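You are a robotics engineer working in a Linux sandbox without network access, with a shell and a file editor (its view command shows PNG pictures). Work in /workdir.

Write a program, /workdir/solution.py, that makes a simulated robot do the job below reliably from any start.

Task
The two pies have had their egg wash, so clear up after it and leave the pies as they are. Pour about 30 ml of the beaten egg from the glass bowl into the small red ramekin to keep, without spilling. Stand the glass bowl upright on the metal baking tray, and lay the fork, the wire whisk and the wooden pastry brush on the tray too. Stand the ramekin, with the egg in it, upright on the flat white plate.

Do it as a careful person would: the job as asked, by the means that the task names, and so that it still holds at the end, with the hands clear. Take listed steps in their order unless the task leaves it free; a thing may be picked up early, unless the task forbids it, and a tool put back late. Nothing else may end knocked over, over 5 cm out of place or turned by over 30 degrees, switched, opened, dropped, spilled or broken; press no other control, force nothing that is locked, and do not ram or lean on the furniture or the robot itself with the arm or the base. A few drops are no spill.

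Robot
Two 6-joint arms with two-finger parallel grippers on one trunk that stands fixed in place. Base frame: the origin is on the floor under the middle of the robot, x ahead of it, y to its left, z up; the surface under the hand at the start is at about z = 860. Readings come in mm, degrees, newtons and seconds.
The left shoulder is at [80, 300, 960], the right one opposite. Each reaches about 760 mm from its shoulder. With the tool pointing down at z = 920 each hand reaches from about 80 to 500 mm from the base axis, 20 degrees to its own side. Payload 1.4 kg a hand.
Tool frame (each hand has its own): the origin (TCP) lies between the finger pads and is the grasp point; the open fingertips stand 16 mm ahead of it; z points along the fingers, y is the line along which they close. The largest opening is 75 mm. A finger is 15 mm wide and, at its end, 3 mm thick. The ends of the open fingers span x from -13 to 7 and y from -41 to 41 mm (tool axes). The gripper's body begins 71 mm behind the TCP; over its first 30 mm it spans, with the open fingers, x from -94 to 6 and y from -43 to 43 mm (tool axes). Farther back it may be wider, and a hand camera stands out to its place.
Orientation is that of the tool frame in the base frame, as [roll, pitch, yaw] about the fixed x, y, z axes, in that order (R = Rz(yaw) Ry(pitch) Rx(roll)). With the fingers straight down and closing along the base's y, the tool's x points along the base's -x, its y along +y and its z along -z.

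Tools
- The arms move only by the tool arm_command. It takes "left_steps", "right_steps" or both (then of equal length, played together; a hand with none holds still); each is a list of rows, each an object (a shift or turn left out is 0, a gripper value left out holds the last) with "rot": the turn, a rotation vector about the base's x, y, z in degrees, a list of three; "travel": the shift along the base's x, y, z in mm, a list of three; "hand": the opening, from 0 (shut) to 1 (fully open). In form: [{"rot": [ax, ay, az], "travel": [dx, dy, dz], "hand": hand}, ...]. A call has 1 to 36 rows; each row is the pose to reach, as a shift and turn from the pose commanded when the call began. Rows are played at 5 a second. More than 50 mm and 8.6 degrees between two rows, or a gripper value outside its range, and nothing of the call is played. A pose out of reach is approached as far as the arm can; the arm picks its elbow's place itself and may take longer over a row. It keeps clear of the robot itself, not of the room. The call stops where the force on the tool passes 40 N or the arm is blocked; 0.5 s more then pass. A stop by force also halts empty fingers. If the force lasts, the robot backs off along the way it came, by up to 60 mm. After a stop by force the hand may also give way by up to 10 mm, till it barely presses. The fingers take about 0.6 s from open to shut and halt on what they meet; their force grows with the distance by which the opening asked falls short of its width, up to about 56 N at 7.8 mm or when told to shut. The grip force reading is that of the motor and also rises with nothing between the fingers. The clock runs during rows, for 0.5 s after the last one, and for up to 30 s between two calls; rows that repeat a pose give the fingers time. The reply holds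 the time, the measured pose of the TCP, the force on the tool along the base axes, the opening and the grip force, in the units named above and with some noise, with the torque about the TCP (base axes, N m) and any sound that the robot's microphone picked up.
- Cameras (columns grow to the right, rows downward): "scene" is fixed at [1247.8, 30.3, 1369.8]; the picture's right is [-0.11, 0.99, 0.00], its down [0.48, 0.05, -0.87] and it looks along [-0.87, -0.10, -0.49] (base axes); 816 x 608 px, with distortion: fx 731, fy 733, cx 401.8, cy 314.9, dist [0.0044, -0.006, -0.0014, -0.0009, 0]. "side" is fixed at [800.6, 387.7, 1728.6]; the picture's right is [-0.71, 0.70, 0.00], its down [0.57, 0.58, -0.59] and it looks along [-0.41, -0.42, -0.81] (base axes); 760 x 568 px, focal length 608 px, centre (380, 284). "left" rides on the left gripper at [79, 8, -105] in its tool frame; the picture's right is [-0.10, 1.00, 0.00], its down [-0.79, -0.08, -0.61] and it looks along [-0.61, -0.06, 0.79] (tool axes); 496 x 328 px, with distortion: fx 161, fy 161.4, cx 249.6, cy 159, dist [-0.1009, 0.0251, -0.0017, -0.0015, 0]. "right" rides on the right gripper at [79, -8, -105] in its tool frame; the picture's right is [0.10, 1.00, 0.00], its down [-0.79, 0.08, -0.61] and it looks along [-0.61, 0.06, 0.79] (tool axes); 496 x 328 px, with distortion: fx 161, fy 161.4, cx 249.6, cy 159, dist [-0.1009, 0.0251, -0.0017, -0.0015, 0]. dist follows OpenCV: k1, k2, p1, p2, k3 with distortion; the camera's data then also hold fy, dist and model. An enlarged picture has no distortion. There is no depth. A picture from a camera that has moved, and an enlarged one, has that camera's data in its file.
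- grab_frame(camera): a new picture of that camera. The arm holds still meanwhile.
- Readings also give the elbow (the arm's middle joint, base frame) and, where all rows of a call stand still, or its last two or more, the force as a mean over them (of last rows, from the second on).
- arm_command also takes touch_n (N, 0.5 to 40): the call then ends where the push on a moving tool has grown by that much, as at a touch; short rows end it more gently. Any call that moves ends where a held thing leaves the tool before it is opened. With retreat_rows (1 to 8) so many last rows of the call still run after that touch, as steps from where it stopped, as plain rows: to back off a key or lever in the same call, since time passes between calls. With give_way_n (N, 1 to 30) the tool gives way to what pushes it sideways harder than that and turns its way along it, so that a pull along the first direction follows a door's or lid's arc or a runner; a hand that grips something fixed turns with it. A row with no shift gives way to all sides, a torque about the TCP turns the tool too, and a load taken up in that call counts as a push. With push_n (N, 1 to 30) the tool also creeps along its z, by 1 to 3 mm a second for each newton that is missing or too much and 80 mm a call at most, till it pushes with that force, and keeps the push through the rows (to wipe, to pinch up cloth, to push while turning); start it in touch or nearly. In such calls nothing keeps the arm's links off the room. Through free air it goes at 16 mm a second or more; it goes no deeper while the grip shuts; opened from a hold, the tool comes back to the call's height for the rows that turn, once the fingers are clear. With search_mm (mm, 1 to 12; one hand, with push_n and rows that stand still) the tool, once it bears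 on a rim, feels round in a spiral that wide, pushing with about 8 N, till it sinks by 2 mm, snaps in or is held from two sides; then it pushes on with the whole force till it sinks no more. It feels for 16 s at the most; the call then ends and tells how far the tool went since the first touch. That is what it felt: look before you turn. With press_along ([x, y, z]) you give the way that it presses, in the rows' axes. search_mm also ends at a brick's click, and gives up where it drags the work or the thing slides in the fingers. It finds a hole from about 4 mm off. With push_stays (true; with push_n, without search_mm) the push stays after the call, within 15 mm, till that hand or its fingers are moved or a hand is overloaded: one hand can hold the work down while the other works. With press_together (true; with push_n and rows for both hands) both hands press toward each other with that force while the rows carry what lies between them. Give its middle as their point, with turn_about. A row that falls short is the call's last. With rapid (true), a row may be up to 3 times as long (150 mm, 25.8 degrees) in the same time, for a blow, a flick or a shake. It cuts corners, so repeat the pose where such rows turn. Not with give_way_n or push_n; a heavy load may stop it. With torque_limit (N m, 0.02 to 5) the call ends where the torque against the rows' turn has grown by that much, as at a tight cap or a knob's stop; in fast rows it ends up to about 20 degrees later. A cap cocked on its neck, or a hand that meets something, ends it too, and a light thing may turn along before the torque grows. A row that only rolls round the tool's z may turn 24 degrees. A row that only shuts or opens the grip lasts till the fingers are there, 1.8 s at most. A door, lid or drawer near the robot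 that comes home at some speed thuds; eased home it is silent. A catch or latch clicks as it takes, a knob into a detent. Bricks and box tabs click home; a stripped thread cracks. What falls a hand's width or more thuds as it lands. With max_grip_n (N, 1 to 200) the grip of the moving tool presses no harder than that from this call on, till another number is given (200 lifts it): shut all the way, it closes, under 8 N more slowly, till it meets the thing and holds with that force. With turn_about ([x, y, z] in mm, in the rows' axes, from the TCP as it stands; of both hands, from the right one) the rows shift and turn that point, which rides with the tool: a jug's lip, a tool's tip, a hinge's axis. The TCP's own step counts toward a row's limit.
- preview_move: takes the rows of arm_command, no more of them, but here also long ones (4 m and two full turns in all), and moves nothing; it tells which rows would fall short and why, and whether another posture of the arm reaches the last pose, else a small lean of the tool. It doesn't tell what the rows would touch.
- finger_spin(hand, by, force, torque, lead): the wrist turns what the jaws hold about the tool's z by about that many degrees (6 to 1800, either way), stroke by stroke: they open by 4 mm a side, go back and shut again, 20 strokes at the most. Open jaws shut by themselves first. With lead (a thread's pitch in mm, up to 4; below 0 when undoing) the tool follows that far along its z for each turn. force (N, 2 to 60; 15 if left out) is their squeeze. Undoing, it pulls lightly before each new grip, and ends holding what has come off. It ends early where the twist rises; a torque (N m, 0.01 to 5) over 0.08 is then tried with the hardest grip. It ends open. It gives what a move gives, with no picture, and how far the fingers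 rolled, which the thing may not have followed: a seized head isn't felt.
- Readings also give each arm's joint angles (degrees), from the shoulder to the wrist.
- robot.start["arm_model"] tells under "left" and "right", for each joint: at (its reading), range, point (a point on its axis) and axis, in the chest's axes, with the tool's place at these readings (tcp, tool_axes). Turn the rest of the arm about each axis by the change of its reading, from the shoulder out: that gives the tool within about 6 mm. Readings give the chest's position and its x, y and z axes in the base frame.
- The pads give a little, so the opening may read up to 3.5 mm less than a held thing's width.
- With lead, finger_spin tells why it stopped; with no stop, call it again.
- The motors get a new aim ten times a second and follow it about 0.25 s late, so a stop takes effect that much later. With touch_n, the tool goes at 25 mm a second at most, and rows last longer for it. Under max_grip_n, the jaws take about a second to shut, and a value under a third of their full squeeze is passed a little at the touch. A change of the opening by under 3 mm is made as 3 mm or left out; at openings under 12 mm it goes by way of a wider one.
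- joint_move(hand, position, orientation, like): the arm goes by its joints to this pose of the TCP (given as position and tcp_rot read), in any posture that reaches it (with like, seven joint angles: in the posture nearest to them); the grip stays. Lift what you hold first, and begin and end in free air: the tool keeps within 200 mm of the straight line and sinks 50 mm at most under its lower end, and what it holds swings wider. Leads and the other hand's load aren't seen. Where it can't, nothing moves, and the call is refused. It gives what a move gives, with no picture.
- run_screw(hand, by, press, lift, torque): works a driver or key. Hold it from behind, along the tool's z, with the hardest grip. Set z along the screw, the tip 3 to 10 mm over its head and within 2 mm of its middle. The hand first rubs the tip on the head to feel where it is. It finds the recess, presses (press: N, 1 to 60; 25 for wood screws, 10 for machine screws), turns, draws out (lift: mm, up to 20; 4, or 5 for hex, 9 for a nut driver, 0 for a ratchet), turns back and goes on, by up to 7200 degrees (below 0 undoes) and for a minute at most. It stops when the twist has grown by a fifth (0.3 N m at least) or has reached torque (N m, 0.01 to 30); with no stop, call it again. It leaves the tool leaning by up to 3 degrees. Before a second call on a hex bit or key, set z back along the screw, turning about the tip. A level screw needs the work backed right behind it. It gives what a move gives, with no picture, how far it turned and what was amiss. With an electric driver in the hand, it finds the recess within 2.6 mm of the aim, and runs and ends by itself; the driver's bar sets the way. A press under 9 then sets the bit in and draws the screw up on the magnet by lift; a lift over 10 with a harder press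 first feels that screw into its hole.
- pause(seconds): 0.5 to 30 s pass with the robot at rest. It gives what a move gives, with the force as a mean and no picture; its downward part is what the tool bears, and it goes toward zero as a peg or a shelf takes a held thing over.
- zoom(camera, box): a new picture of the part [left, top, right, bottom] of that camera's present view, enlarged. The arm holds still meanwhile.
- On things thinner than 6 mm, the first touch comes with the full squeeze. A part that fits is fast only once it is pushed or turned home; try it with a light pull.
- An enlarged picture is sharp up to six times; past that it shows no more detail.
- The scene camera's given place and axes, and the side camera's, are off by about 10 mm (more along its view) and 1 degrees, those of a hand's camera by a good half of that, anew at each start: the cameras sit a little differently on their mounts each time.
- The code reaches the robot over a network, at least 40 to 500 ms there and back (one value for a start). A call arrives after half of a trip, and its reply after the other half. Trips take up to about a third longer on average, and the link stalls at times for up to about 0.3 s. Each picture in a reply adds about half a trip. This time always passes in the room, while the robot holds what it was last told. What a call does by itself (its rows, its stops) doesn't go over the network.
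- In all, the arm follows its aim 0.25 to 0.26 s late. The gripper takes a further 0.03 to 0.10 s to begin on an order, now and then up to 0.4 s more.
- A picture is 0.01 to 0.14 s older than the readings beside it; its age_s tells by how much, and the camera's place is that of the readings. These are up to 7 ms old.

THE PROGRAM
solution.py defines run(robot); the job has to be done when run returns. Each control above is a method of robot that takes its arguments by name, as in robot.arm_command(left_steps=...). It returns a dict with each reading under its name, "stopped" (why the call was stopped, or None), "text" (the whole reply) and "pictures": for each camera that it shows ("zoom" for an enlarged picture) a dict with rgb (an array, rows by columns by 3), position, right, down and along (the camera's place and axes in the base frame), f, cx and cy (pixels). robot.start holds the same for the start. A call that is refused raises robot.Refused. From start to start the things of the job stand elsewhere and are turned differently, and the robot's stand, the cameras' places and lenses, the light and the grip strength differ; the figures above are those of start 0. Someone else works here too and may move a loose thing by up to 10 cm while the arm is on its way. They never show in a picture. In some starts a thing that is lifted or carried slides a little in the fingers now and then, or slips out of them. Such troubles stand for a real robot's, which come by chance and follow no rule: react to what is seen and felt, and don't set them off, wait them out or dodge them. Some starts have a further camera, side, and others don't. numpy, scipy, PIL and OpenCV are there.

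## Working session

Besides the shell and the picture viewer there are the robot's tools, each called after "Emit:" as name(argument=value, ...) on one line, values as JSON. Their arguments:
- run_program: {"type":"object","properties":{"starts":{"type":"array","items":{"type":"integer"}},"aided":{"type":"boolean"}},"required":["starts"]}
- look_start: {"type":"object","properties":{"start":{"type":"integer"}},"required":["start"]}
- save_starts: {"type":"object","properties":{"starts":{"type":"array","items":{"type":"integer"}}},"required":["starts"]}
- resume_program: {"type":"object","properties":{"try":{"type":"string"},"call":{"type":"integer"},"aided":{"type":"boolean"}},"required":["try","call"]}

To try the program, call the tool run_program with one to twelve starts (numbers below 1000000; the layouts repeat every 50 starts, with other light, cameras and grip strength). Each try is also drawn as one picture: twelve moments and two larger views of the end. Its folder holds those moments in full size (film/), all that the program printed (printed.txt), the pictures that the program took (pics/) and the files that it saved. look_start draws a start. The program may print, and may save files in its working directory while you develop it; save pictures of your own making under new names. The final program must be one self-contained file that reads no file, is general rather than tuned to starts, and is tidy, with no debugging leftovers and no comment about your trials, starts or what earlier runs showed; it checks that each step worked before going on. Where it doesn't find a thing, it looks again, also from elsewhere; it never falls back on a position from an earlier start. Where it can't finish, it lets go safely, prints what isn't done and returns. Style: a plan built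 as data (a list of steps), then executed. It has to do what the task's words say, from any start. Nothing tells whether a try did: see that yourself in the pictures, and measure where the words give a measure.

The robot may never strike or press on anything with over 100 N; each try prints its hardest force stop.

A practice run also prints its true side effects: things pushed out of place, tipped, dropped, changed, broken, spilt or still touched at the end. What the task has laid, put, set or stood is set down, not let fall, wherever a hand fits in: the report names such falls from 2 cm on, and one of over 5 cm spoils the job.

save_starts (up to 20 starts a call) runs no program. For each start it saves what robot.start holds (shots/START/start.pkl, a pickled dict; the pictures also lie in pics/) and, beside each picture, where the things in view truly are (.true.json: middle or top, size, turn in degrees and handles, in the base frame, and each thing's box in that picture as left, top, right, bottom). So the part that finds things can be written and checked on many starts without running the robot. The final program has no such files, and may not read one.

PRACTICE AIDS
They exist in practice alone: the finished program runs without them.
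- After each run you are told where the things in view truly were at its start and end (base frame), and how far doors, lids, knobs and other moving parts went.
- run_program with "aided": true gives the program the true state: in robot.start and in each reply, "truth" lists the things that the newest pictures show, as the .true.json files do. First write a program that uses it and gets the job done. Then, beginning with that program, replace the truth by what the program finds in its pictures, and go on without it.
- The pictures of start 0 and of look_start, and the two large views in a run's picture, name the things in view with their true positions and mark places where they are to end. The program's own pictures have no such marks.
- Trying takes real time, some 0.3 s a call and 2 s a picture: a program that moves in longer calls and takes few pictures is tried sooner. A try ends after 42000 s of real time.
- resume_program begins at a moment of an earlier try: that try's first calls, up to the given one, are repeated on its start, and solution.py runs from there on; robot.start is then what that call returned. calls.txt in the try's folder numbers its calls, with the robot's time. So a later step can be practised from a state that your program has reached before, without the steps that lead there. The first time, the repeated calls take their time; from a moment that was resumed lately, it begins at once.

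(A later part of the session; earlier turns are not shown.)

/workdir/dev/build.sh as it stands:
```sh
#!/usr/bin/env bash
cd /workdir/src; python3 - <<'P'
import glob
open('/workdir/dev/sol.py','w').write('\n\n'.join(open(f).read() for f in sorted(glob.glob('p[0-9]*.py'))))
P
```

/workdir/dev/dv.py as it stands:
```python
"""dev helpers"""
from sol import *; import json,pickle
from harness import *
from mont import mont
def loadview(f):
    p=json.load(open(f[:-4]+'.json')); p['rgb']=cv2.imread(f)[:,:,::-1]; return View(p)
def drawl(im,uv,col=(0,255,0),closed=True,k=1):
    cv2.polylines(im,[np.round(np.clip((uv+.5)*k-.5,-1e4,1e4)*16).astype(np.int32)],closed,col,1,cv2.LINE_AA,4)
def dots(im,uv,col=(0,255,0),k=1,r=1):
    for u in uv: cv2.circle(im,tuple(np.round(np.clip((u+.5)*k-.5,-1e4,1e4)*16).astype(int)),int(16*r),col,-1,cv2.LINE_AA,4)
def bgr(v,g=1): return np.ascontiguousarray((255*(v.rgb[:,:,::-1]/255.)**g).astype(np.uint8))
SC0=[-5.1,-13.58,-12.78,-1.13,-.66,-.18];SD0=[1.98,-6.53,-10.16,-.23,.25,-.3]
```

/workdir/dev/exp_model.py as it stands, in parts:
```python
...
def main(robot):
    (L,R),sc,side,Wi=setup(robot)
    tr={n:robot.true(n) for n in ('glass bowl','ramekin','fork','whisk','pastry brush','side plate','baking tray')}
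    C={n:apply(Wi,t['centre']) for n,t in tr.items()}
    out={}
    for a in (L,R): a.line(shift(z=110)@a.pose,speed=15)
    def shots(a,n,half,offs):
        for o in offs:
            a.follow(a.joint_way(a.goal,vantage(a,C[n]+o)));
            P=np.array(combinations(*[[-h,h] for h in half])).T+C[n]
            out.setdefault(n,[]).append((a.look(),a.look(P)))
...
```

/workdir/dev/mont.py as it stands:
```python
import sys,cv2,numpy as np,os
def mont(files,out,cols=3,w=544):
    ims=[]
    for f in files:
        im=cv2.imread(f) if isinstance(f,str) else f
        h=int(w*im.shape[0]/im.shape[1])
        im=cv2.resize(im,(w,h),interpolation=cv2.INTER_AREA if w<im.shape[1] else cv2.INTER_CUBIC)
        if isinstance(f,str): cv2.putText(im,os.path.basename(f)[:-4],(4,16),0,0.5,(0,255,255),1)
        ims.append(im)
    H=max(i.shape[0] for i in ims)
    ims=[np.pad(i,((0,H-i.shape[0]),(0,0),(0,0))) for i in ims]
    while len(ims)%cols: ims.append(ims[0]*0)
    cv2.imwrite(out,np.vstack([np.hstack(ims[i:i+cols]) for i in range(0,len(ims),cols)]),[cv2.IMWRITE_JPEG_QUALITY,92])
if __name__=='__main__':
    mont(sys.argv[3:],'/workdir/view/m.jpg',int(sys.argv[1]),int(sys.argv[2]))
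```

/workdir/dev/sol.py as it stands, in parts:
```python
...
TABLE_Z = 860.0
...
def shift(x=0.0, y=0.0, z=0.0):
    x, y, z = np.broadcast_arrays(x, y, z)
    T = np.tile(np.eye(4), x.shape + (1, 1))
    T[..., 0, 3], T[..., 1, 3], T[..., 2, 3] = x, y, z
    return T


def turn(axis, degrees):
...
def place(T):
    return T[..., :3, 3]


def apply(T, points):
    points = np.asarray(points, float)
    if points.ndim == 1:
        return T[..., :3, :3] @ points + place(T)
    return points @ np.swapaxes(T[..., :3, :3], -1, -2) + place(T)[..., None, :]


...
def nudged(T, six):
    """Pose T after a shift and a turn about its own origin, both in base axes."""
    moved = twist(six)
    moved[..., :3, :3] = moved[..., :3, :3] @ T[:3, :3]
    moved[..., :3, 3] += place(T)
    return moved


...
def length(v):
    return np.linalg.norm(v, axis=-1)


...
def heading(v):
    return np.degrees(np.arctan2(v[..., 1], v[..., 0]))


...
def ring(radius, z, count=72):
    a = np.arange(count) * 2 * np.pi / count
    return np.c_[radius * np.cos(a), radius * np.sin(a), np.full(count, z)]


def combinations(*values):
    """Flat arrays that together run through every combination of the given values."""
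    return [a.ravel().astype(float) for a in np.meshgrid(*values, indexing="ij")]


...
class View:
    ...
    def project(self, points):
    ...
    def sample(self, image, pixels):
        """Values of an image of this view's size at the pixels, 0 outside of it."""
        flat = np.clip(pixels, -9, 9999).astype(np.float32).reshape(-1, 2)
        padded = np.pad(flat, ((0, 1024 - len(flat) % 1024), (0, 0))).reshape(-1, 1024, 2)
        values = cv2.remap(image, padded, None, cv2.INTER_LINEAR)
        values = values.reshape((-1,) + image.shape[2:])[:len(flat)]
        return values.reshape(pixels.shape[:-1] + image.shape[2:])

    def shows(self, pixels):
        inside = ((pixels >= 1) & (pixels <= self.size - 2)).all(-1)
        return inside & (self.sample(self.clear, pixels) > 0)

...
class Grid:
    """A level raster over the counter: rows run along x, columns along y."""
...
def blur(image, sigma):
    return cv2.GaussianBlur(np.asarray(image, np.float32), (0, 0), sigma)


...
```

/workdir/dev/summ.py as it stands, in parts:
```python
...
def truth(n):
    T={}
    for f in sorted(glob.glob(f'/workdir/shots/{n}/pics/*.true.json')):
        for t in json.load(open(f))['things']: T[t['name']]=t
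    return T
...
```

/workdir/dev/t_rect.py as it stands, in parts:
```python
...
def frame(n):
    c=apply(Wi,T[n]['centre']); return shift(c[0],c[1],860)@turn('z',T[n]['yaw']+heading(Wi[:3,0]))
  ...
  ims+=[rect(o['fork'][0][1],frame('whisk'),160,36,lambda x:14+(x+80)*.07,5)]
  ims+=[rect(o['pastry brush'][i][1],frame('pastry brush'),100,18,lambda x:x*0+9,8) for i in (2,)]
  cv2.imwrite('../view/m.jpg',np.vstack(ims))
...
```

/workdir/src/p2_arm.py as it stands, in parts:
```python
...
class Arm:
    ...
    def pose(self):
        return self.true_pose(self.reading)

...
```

View /workdir/view/m.jpg

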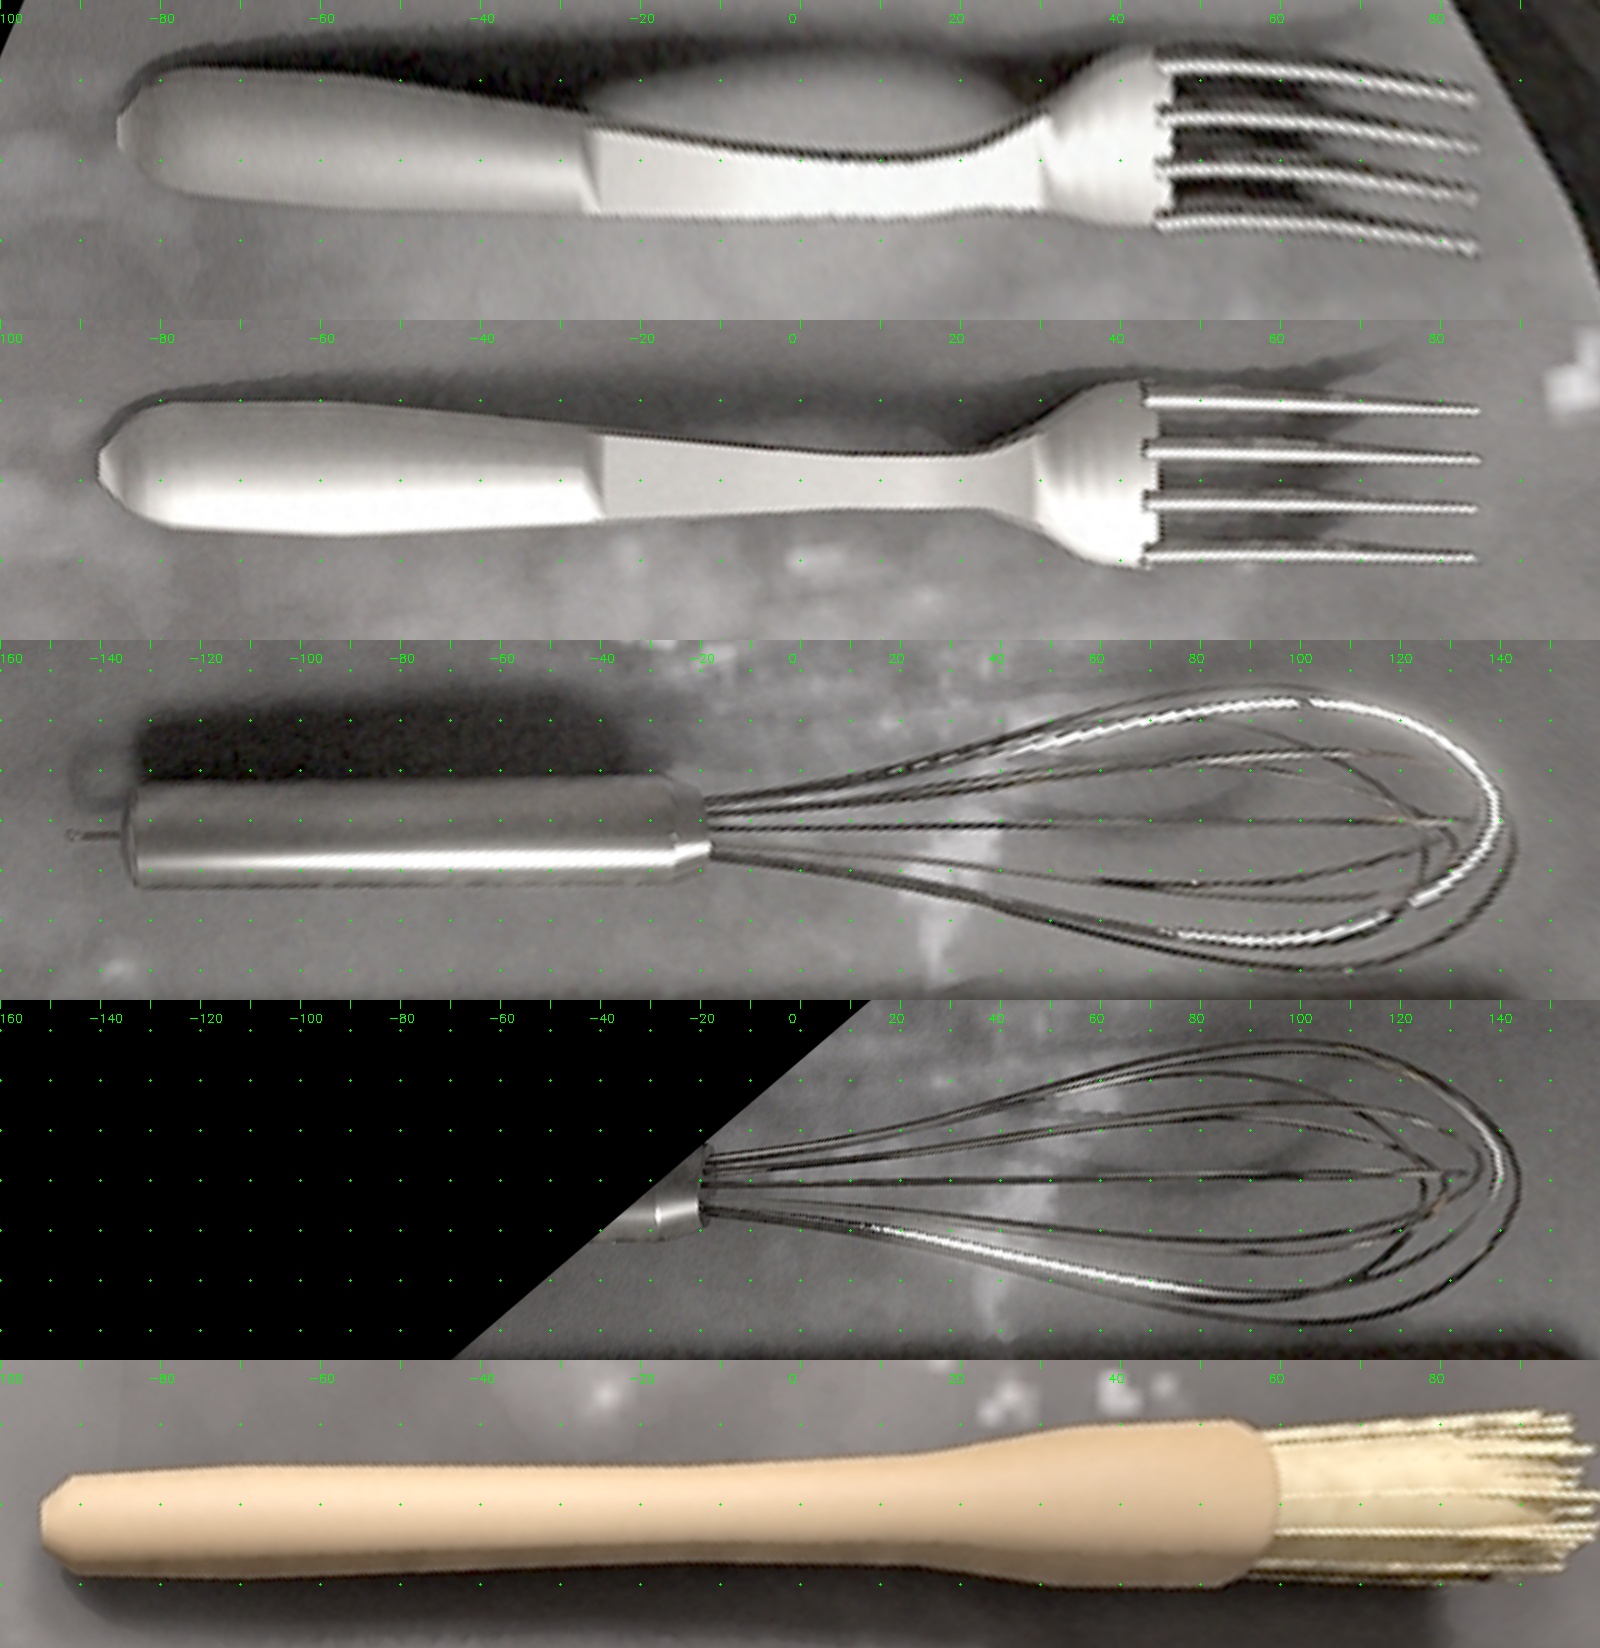

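```bash
cd /workdir/dev; python3 - <<'E'
from dv import *
o=pickle.load(open('../runs/009_start0/model.pkl','rb'))
mont([bgr(v,.8) for n in ('glass bowl','ramekin') for v in (o[n][1][1],o[n][2][1],o[n][3][0],o[n][3][1])]+[bgr(v,1.8) for v in (o['side plate'][0][1],o['side plate'][2][0],o['side plate'][2][1])]+[bgr(o['ramekin'][0][1],.8)],'../view/m.jpg',4,490)
E
```

```text
(no output)
```

View /workdir/view/m.jpg

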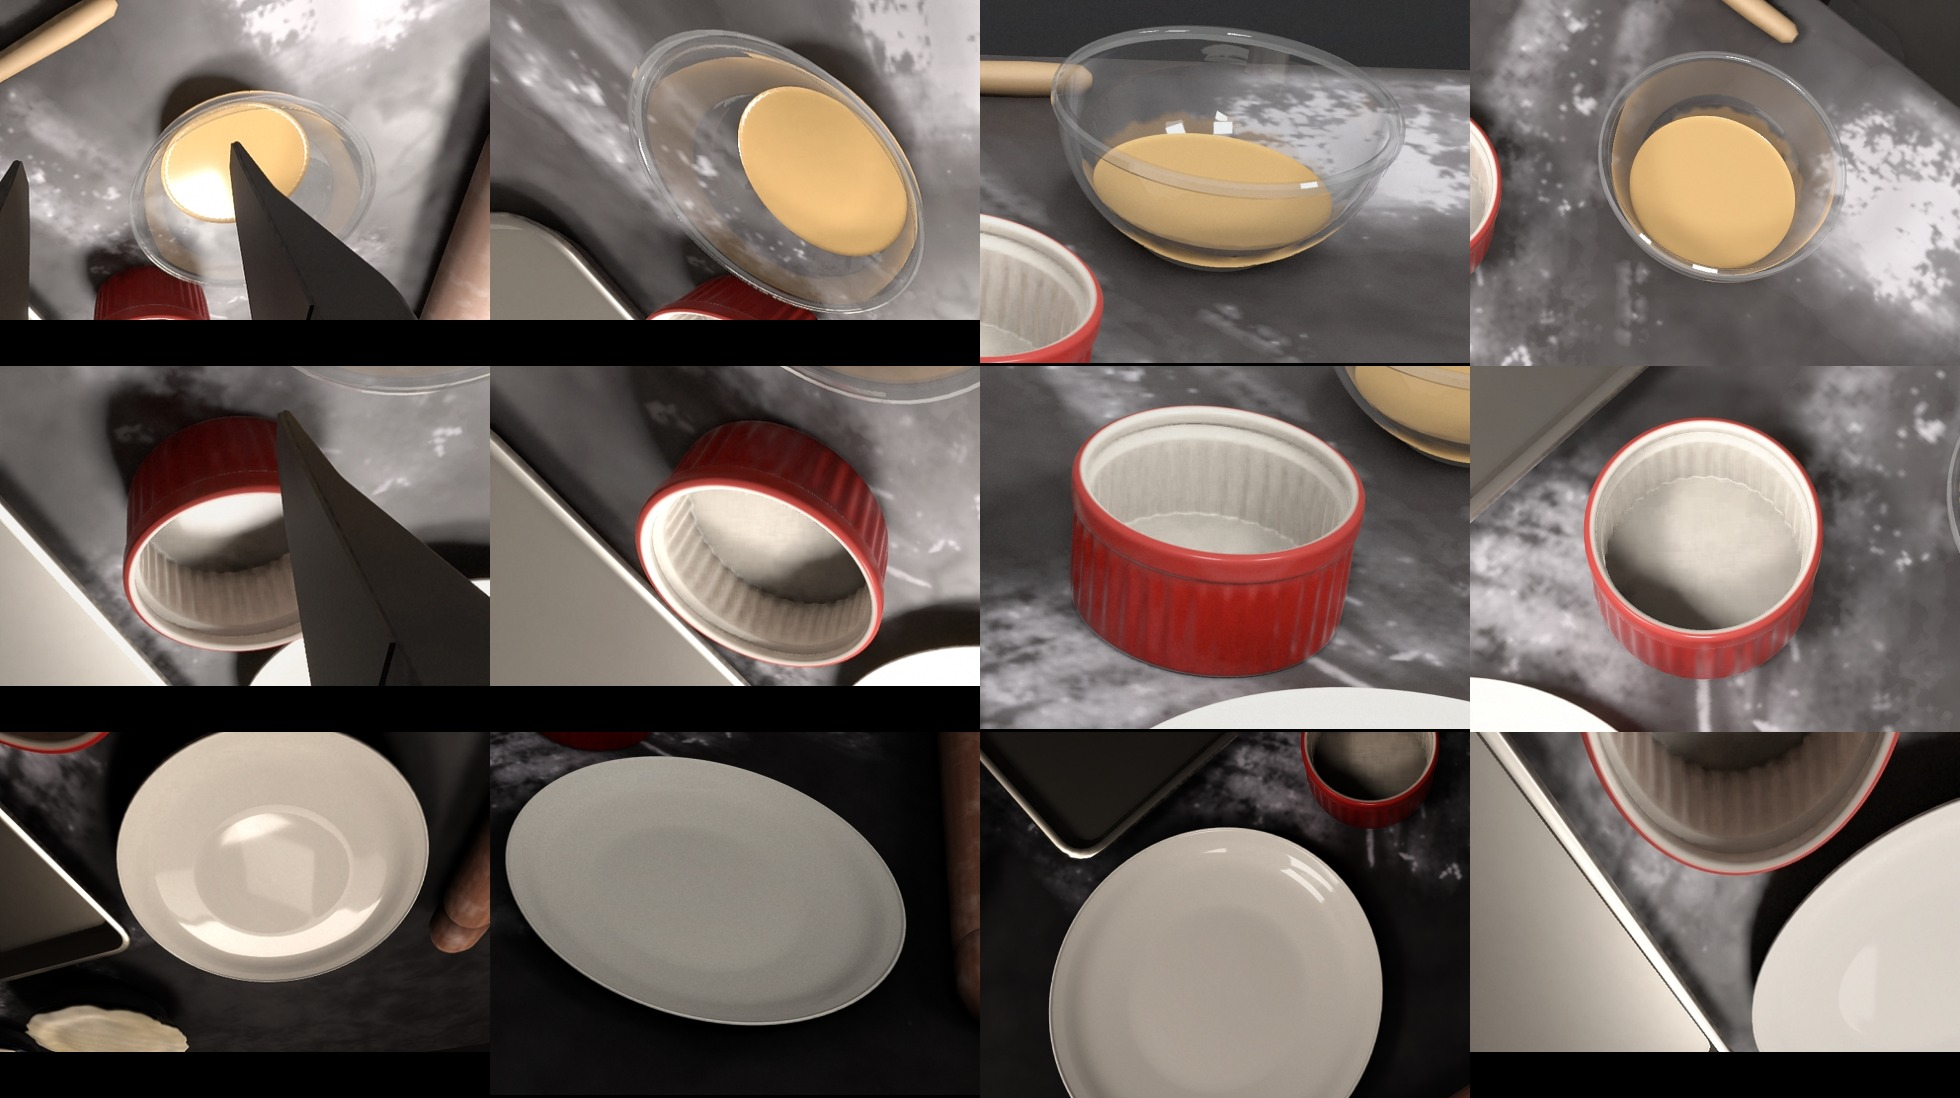

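```bash
cd /workdir; cat > src/p4_find.py <<'E'
# ---------------------------------------------------------------------------------------------
# The things and how they are found in pictures
# ---------------------------------------------------------------------------------------------

def resampled(corners, step):
    """Evenly spaced points on the line through the corners."""
    corners = np.array(corners, float)
    marks = np.r_[0, np.cumsum(length(np.diff(corners, axis=0)))]
    along = np.linspace(0, marks[-1], max(int(round(marks[-1] / step)), 1) + 1)
    return np.array([np.interp(along, marks, column) for column in corners.T]).T


def arc(radius, z, start=0, end=360):
    a = np.radians(np.linspace(start, end, (end - start) // 8 + 1))
    return np.c_[radius * np.cos(a), radius * np.sin(a), np.full(len(a), z)]


def both_sides(corners, step=7):
    line = resampled([(*corner, 0)[:3] for corner in corners], step)
    return [line, line * [1, -1, 1]]


def revolved(profile):
    """Points on the surface that a profile of (radius, z) sweeps about the z axis."""
    return np.vstack([ring(radius, z, int(radius * 1.6) + 4) for radius, z in resampled(profile, 4)])


def spindle(profile):
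    """Points on the surface that a profile of (x, radius) sweeps about the x axis."""
    return revolved(np.fliplr(profile))[:, ::-1]


def rounded_frame(half_x, half_y, radius, z, step):
    corners = [arc(radius, z, 90 * k, 90 * k + 90) + [sx * (half_x - radius), sy * (half_y - radius), 0]
               for k, (sx, sy) in enumerate([(1, 1), (-1, 1), (-1, -1), (1, -1)])]
    return resampled(np.vstack(corners + [corners[0][:1]]), step)


@dataclass(eq=False)
class Shape:
    """What a thing looks like, in its own frame."""

    name: str
    outline: list       # lines that show as edges, with the camera toward +x (round about z) or +z
    colours: dict       # points that show each colour
    body: np.ndarray    # points all over its surface
    round_about: str    # its axis of symmetry, if it has one
    rest: np.ndarray    # its pose when it lies at the origin of a level surface
    enough: float       # the match that counts as having found it

    def __post_init__(self):
        self.edges = np.vstack([np.stack([line[:-1], line[1:]], 1) for line in self.outline])
        self.radius = length(self.body[:, :2]).max()

    def lying(self, x, y, yaw, z=TABLE_Z):
        return shift(x, y, z) @ turn("z", yaw) @ self.rest

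    def toward(self, poses, eye):
        """The poses spun about the axis of symmetry so that the outline faces the eye."""
        local = np.einsum("...ji,...j->...i", poses[..., :3, :3], eye - place(poses))
        if self.round_about == "z":
            return poses @ turn("z", heading(local))
        if self.round_about == "x":
            return poses @ turn("x", heading(local[..., 1:]) - 90)
        return poses


BOWL_OUTSIDE = [(0, 0), (25, 0), (32, 5), (38, 10), (46, 20), (51, 30), (54, 40), (57, 54)]
RAMEKIN_WALL = [(0, 0), (42.5, 0), (43.5, 36), (45, 43), (43, 46), (40, 43)]
FORK_SIDE = [(-85, 1, 3), (-80, 7, 3), (-60, 8.2, 5), (-40, 6.7, 7.5), (-26, 5.3, 9), (0, 3.7, 11.5),
             (20, 3.3, 10.5), (28, 5, 8), (35, 10, 4.5), (43, 11.7, 2)]
FORK_TINES = [[(45, y, 2), (62, y, 2.4), (84, y - 0.2, 7.5)] for y in (3.2, 9.6)]
WHISK_HANDLE = [(-134, 0), (-134, 10.5), (-26, 10.5), (-19, 8)]
WHISK_WIRES = [(-19, 5), (0, 7.5), (20, 11), (40, 16), (60, 21.5), (80, 25.5), (100, 27), (115, 25), (130, 18.5),
               (139, 9), (142, 0)]
BRUSH_SIDE = [(-92, 0), (-92, 3), (-89, 6.2), (-70, 7), (-40, 6.7), (0, 6.3), (15, 7), (30, 9.5), (50, 10), (56, 9),
              (90, 10)]
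TRAY_FLOOR = np.array([177.0, 117.0, 4.0])
PLATE_TOP = [(0, 9), (48, 9), (75, 13), (99, 19.5)]

BOWL = Shape("glass bowl", [arc(56.5, 53.5)], {"yellow": np.vstack([ring(25, 12, 10), ring(10, 12, 3)])},
             revolved(BOWL_OUTSIDE), "z", shift(), 0.4)
RAMEKIN = Shape("ramekin", [arc(42.7, 46), arc(42.3, 0.5, -72, 72), *both_sides([(0, 42.7, 4), (0, 43.5, 34)])],
                {"red": np.vstack([arc(43, z, -60, 60)[::3] for z in (15, 35)])},
                revolved(RAMEKIN_WALL), "z", shift(), 0.5)
PLATE = Shape("plate", [arc(99.3, 19.5)], {"light": ring(85, 16, 12)}, revolved(PLATE_TOP), "z", shift(), 0.5)
TRAY = Shape("baking tray", [rounded_frame(195, 135, 22, 16.5, 16)], {},
             np.vstack([rounded_frame(195 - inset, 135 - inset, 22 - inset, z, 3)
                        for inset, z in ((0, 18), (4, 18), (8, 16), (12, 9))]), "", shift(), 0.4)
FORK = Shape("fork", [line for part in (FORK_SIDE, *FORK_TINES) for line in both_sides(part)], {},
             np.vstack([line for part in (FORK_SIDE, *FORK_TINES) for line in both_sides(part, 3)]), "", shift(), 0.4)
WHISK = Shape("whisk", both_sides(WHISK_HANDLE) + both_sides(WHISK_WIRES, 10), {},
              spindle(WHISK_HANDLE + WHISK_WIRES), "x", shift(z=19.6) @ turn("y", -3.9), 0.35)
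BRUSH = Shape("pastry brush", both_sides(BRUSH_SIDE), {"yellow": resampled([(-86, 0, 0), (84, 0, 0)], 16)},
              spindle(BRUSH_SIDE), "x", shift(z=8.6) @ turn("y", -1.1), 0.5)


def colour_map(view, colour):
    """How much each pixel has the colour, from 0 to 1."""
    red, green, blue = np.moveaxis(np.log(blur(view.rgb, 0.7) + 10), -1, 0)
    if colour == "light":
        return np.clip((blue - 4.4) / 0.5, 0, 1)
    redness = np.clip((red - green - 0.4) / 0.3, 0, 1)
    return redness if colour == "red" else np.clip((red - blue - 0.2) / 0.25, 0, 1) * (1 - redness)


def edge_map(view, sigma):
    """The direction of edges as a vector at twice its angle, about 1 long on an edge of any contrast."""
    image = np.log(blur(view.rgb, sigma) + 16)
    gx, gy = (cv2.Sobel(image, -1, *order, scale=sigma / 8) for order in ((1, 0), (0, 1)))
    doubled = np.dstack([(gy * gy - gx * gx).mean(2), -2 * (gx * gy).mean(2)])
    window = np.ones((2 * int(1.5 * sigma + 0.5) + 1,) * 2, np.uint8)
    return doubled / (cv2.dilate(length(doubled), window) + 0.015 ** 2)[..., None]


class Matcher:
    """Tells how well poses of a shape match some views, forgiving errors of about the tolerance."""

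    def __init__(self, shape, views, near, tolerance, every=1):
        self.shape, self.views, self.every = shape, views, every
        self.maps = []
        for view in views:
            scale = view.focal[0] / length(near - place(view.pose))
            sigma, spread = max(0.7, 0.3 * scale), tolerance * scale
            edges = blur(edge_map(view, sigma), spread) * float(np.hypot(1, 1.2 * spread / sigma))
            edges /= np.maximum(length(edges), 1)[..., None]
            self.maps.append((edges, [blur(colour_map(view, colour), spread) for colour in shape.colours]))

    def __call__(self, poses):
        return np.concatenate([self.match(poses[first:first + 2000]) for first in range(0, len(poses), 2000)])

    def match(self, poses):
        ends = self.shape.edges[::self.every].reshape(-1, 3)
        total, seen = 0.0, 0.0
        for view, (edges, colours) in zip(self.views, self.maps):
            facing = self.shape.toward(poses, place(view.pose))
            pixels = view.project(apply(facing, ends))
            middle, along = (pixels[:, 1::2] + pixels[:, ::2]) / 2, pixels[:, 1::2] - pixels[:, ::2]
            dx, dy = along[..., 0], along[..., 1]
            found, shown = view.sample(edges, middle), view.shows(middle)
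            agree = (found[..., 0] * (dx * dx - dy * dy) + found[..., 1] * 2 * dx * dy) / (dx * dx + dy * dy + 1e-6)
            total, seen = total + (agree * shown).sum(1), seen + shown.sum(1)
            for points, image in zip(self.shape.colours.values(), colours):
                pixels = view.project(apply(facing, points[::self.every]))
                shown = view.shows(pixels)
                total, seen = total + ((3 * view.sample(image, pixels) - 2) * shown).sum(1), seen + shown.sum(1)
        return total / np.hypot(seen, 0.2 * len(ends))


def distinct(shape, poses, scores, count, gap):
    """Indices of the best poses that lie at least the gap apart."""
    marks = apply(poses, [0 if shape.round_about == "z" else shape.radius / 2, 0, 0])
    marks, left, chosen = np.hstack([marks, place(poses)]), np.argsort(-scores), []
    while len(left) and len(chosen) < count:
        chosen.append(left[0])
        left = left[length(marks[left] - marks[left[0]]) > gap]
    return chosen


def sliding(shape, lift=False):
    """Small moves, each of about a millimetre, of a thing that lies on something."""
    moves = np.diag([1, 1, 1, 0, 0, 70 / shape.radius])
    return moves[[0, 1] + [2] * lift + [5] * (shape.round_about != "z")]


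def refine(shape, views, poses, moves, tolerances):
    """Let poses climb to their best match by the given moves. Returns them and their matches."""
    mixes = np.array(combinations(*[[0, -1, 1]] * len(moves))).T
    steps = mixes[np.abs(mixes).sum(1) <= 3] @ moves
    for tolerance in tolerances:
        matcher = Matcher(shape, views, place(poses).mean(0), tolerance)
        for stride in np.array([1.5, 1, 1, 0.5, 0.25]) * tolerance:
            tried = np.array([nudged(pose, stride * steps) for pose in poses])
            scores = matcher(tried.reshape(-1, 4, 4)).reshape(len(poses), -1)
            poses = tried[np.arange(len(poses)), scores.argmax(1)]
    return poses, scores.max(1)


def search(shape, views, spots):
    """The likeliest poses of a thing that lies on one of the spots (points 5 mm apart), best first."""
    yaws = [0] if shape.round_about == "z" else np.arange(0, 360, 600 / shape.radius)
    rough = Matcher(shape, views, spots.mean(0), 3.0, every=max(len(shape.edges) // 14, 1))
    flat = shift(*spots.T)
    scores = np.array([rough(flat @ turn("z", yaw) @ shape.rest) for yaw in yaws])
    turned, spot = np.unravel_index(np.argsort(-scores, axis=None)[:20000], scores.shape)
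    poses = flat[spot] @ turn("z", np.take(yaws, turned)) @ shape.rest
    scores = Matcher(shape, views, spots.mean(0), 2.0)(poses)
    for count, tolerance in ((200, 1.5), (20, 0.7)):
        poses = poses[distinct(shape, poses, scores, count, 9)]
        poses, scores = refine(shape, views, poses, sliding(shape), [tolerance])
    best = distinct(shape, poses, scores, 3, 30)
    return poses[best], scores[best]
E
bash dev/build.sh; cd dev; cat > t_find.py <<'E'
from dv import *; from summ import truth; import sys,time
NAMES={BOWL:'glass bowl',RAMEKIN:'ramekin',PLATE:'side plate',TRAY:'baking tray',FORK:'fork',WHISK:'whisk',BRUSH:'pastry brush'}
np.set_printoptions(precision=2)
def draw(im,v,s,P,col=(0,255,0),k=1):
    F=s.toward(P,place(v.pose))
    for l in s.outline: dots(im,v.project(apply(F,l)),col,k,.9)
if __name__=='__main__':
  for n in map(int,sys.argv[1:]):
    A,hv,sc,sv,W=pickle.load(open(f'../runs/007_start{n}/cal.pkl','rb'));T=truth(n)
    full=sc.lens
    ims=None
    for s,nm in NAMES.items():
        t=time.time()
        views=[hv[0][1],hv[1][1]]+([full] if s in(BOWL,RAMEKIN,PLATE,TRAY) else [])
        if ims is None: ims=[cv2.resize(bgr(v,.7),None,fx=2,fy=2) for v in views]
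        spots=(Grid((260,-450),(560,350),5) if s in (FORK,WHISK,BRUSH) else Grid((450,-350),(800,50),5) if s is TRAY else Grid((260,-400),(900,450),5)).points(860).reshape(-1,3)
        P,sc_=search(s,views,spots)
        Q=W@P[0]
        print(n,nm,(place(Q)-T[nm]['centre'])[:2],round((heading(Q[:3,0])-T[nm]['yaw']+180)%360-180,1) if s.round_about!='z' else '',sc_,round(time.time()-t,1))
        for im,v in zip(ims,views): draw(im,v,s,P[0],k=2)
    mont(ims,f'../view/f{n}.jpg',2,992)
E
export OMP_NUM_THREADS=1; python3 t_find.py 0 1 & python3 t_find.py 8 16 > /tmp/o2; wait; cat /tmp/o2
```

```text
0 glass bowl [-7.33 -1.4 ]  [0.38 0.19] 1.7
0 ramekin [-2.7  -0.76]  [ 0.67  0.03 -0.02] 1.9
0 side plate [-0.56 -0.39]  [0.75 0.5  0.42] 1.4
0 baking tray [ 0.2  -1.02] 0.2 [0.61 0.61 0.47] 8.2
0 fork [204.68 450.18] 85.1 [0.61 0.6  0.6 ] 3.5
0 whisk [168.97 457.27] -109.5 [0.52 0.5  0.48] 4.8
0 pastry brush [-1.94 -0.54] 0.7 [0.65 0.59 0.54] 4.4
1 glass bowl [-6.22  0.26]  [0.47 0.23] 1.4
1 ramekin [-2.71 -0.82]  [0.64 0.12 0.08] 1.8
1 side plate [-0.36 -0.31]  [0.71 0.49 0.49] 1.4
1 baking tray [-0.66 -0.06] 0.0 [0.61 0.61 0.47] 7.6
1 fork [  2.92 265.93] -175.6 [0.66 0.63 0.6 ] 3.1
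1 whisk [167.92 453.53] -113.2 [0.49 0.47 0.46] 4.7
1 pastry brush [-2.04  1.59] 0.8 [0.61 0.52 0.42] 4.6
8 glass bowl [-7.51 -1.64]  [0.32 0.23] 1.6
8 ramekin [-1.51 -1.35]  [0.61 0.14 0.1 ] 1.9
8 side plate [-2.15 -0.09]  [0.76 0.59 0.51] 1.4
8 baking tray [-1.11 -0.13] 0.0 [0.6  0.6  0.46] 8.1
8 fork [-10.86 236.82] -177.9 [0.63 0.61 0.6 ] 3.3
8 whisk [38.25 80.36] -178.5 [0.48 0.48 0.47] 4.8
8 pastry brush [-1.82 -2.97] 1.0 [0.47 0.44 0.4 ] 4.5
16 glass bowl [-4.09  0.65]  [0.31 0.18 0.1 ] 1.4
16 ramekin [-3.62 -0.4 ]  [0.62 0.15] 1.8
16 side plate [-1.08 -1.81]  [0.75 0.37 0.36] 1.4
16 baking tray [-0.22 -0.66] -179.7 [0.55 0.55 0.46] 7.5
16 fork [195.36 459.74] -103.8 [0.62 0.62 0.61] 3.2
16 whisk [53.84 53.35] -176.2 [0.48 0.46 0.46] 4.7
16 pastry brush [-1.54  1.56] 0.9 [0.63 0.6  0.49] 4.6
```

View /workdir/view/f8.jpg

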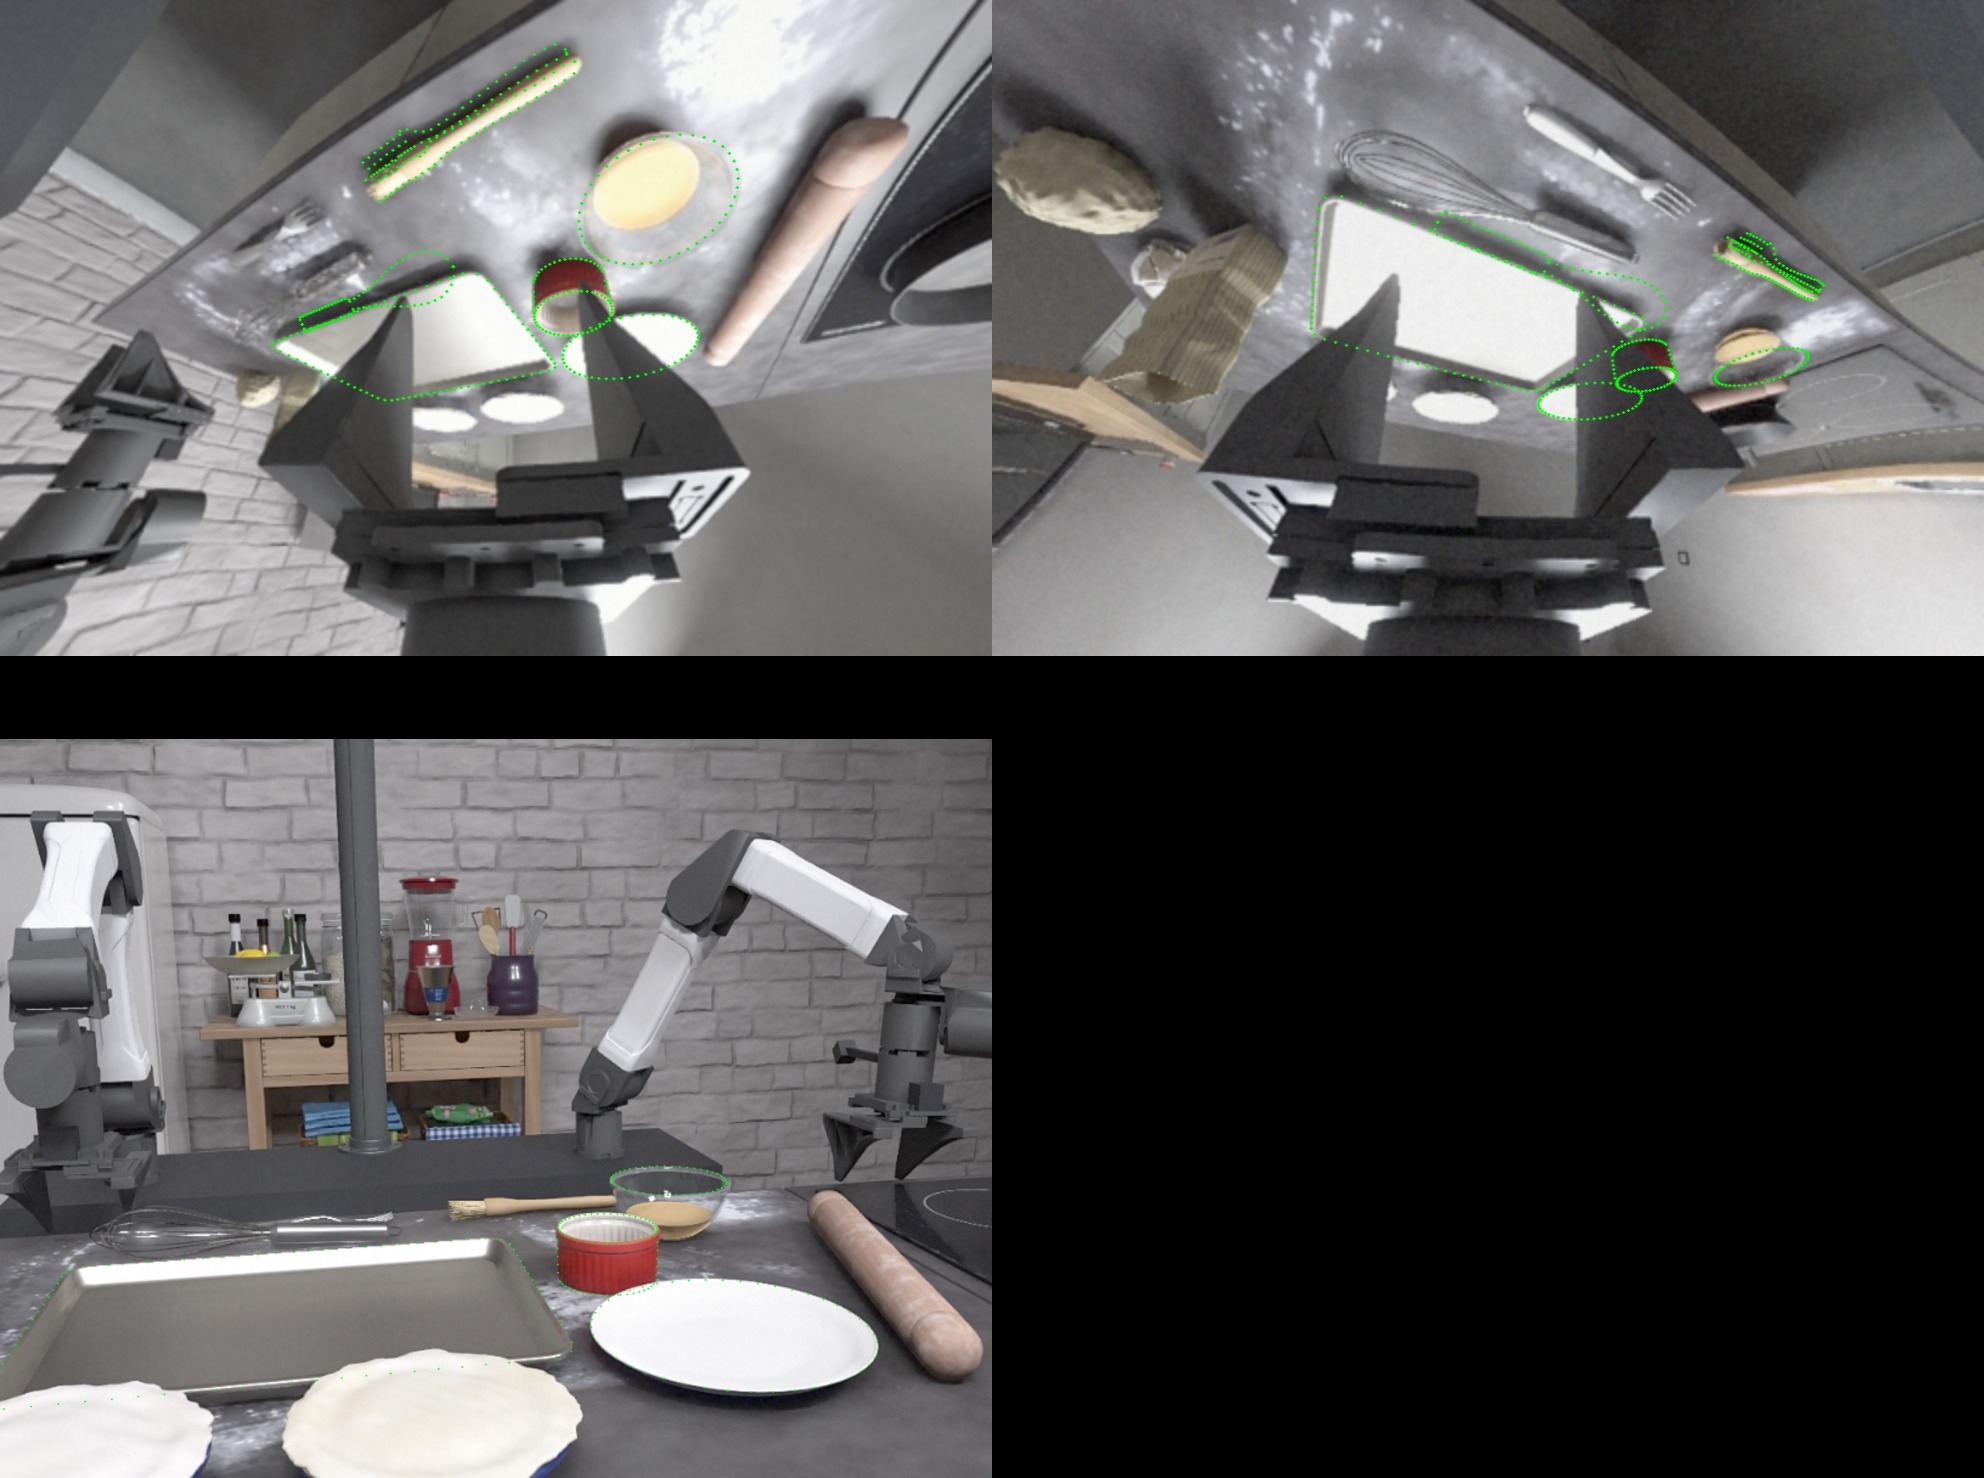

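```bash
cd /workdir/dev; python3 - <<'E'
from dv import *
ims=[]
for n in (0,1,8,16,24,41):
    A,hv,sc,sv,W=pickle.load(open(f'../runs/007_start{n}/cal.pkl','rb'))
    g=Grid((270,-440),(540,330),.8);P=g.points(868)
    acc=0;ws=0;E=0
    for v in hv[0]+hv[1]+sv:
        px=v.project(P);o=P-place(v.pose)
        grain=length(o)*np.maximum(o@v.pose[:3,2],1)/(v.pose[2,3]-860)/v.focal[0]
        w=v.shows(px)*(-o[...,2]/length(o))**4/grain**2
        im=np.log(v.sample(v.rgb.astype(np.float32),px)+10)
        acc=acc+im*w[...,None];ws=ws+w
    im=np.exp(acc/(ws[...,None]+1e-9))-10
    ims.append((255*np.clip(im/255,0,1)**.7).astype(np.uint8)[::-1,::-1,::-1].copy())
mont(ims,'../view/m.jpg',2,960)
E
```

```text
(no output)
```

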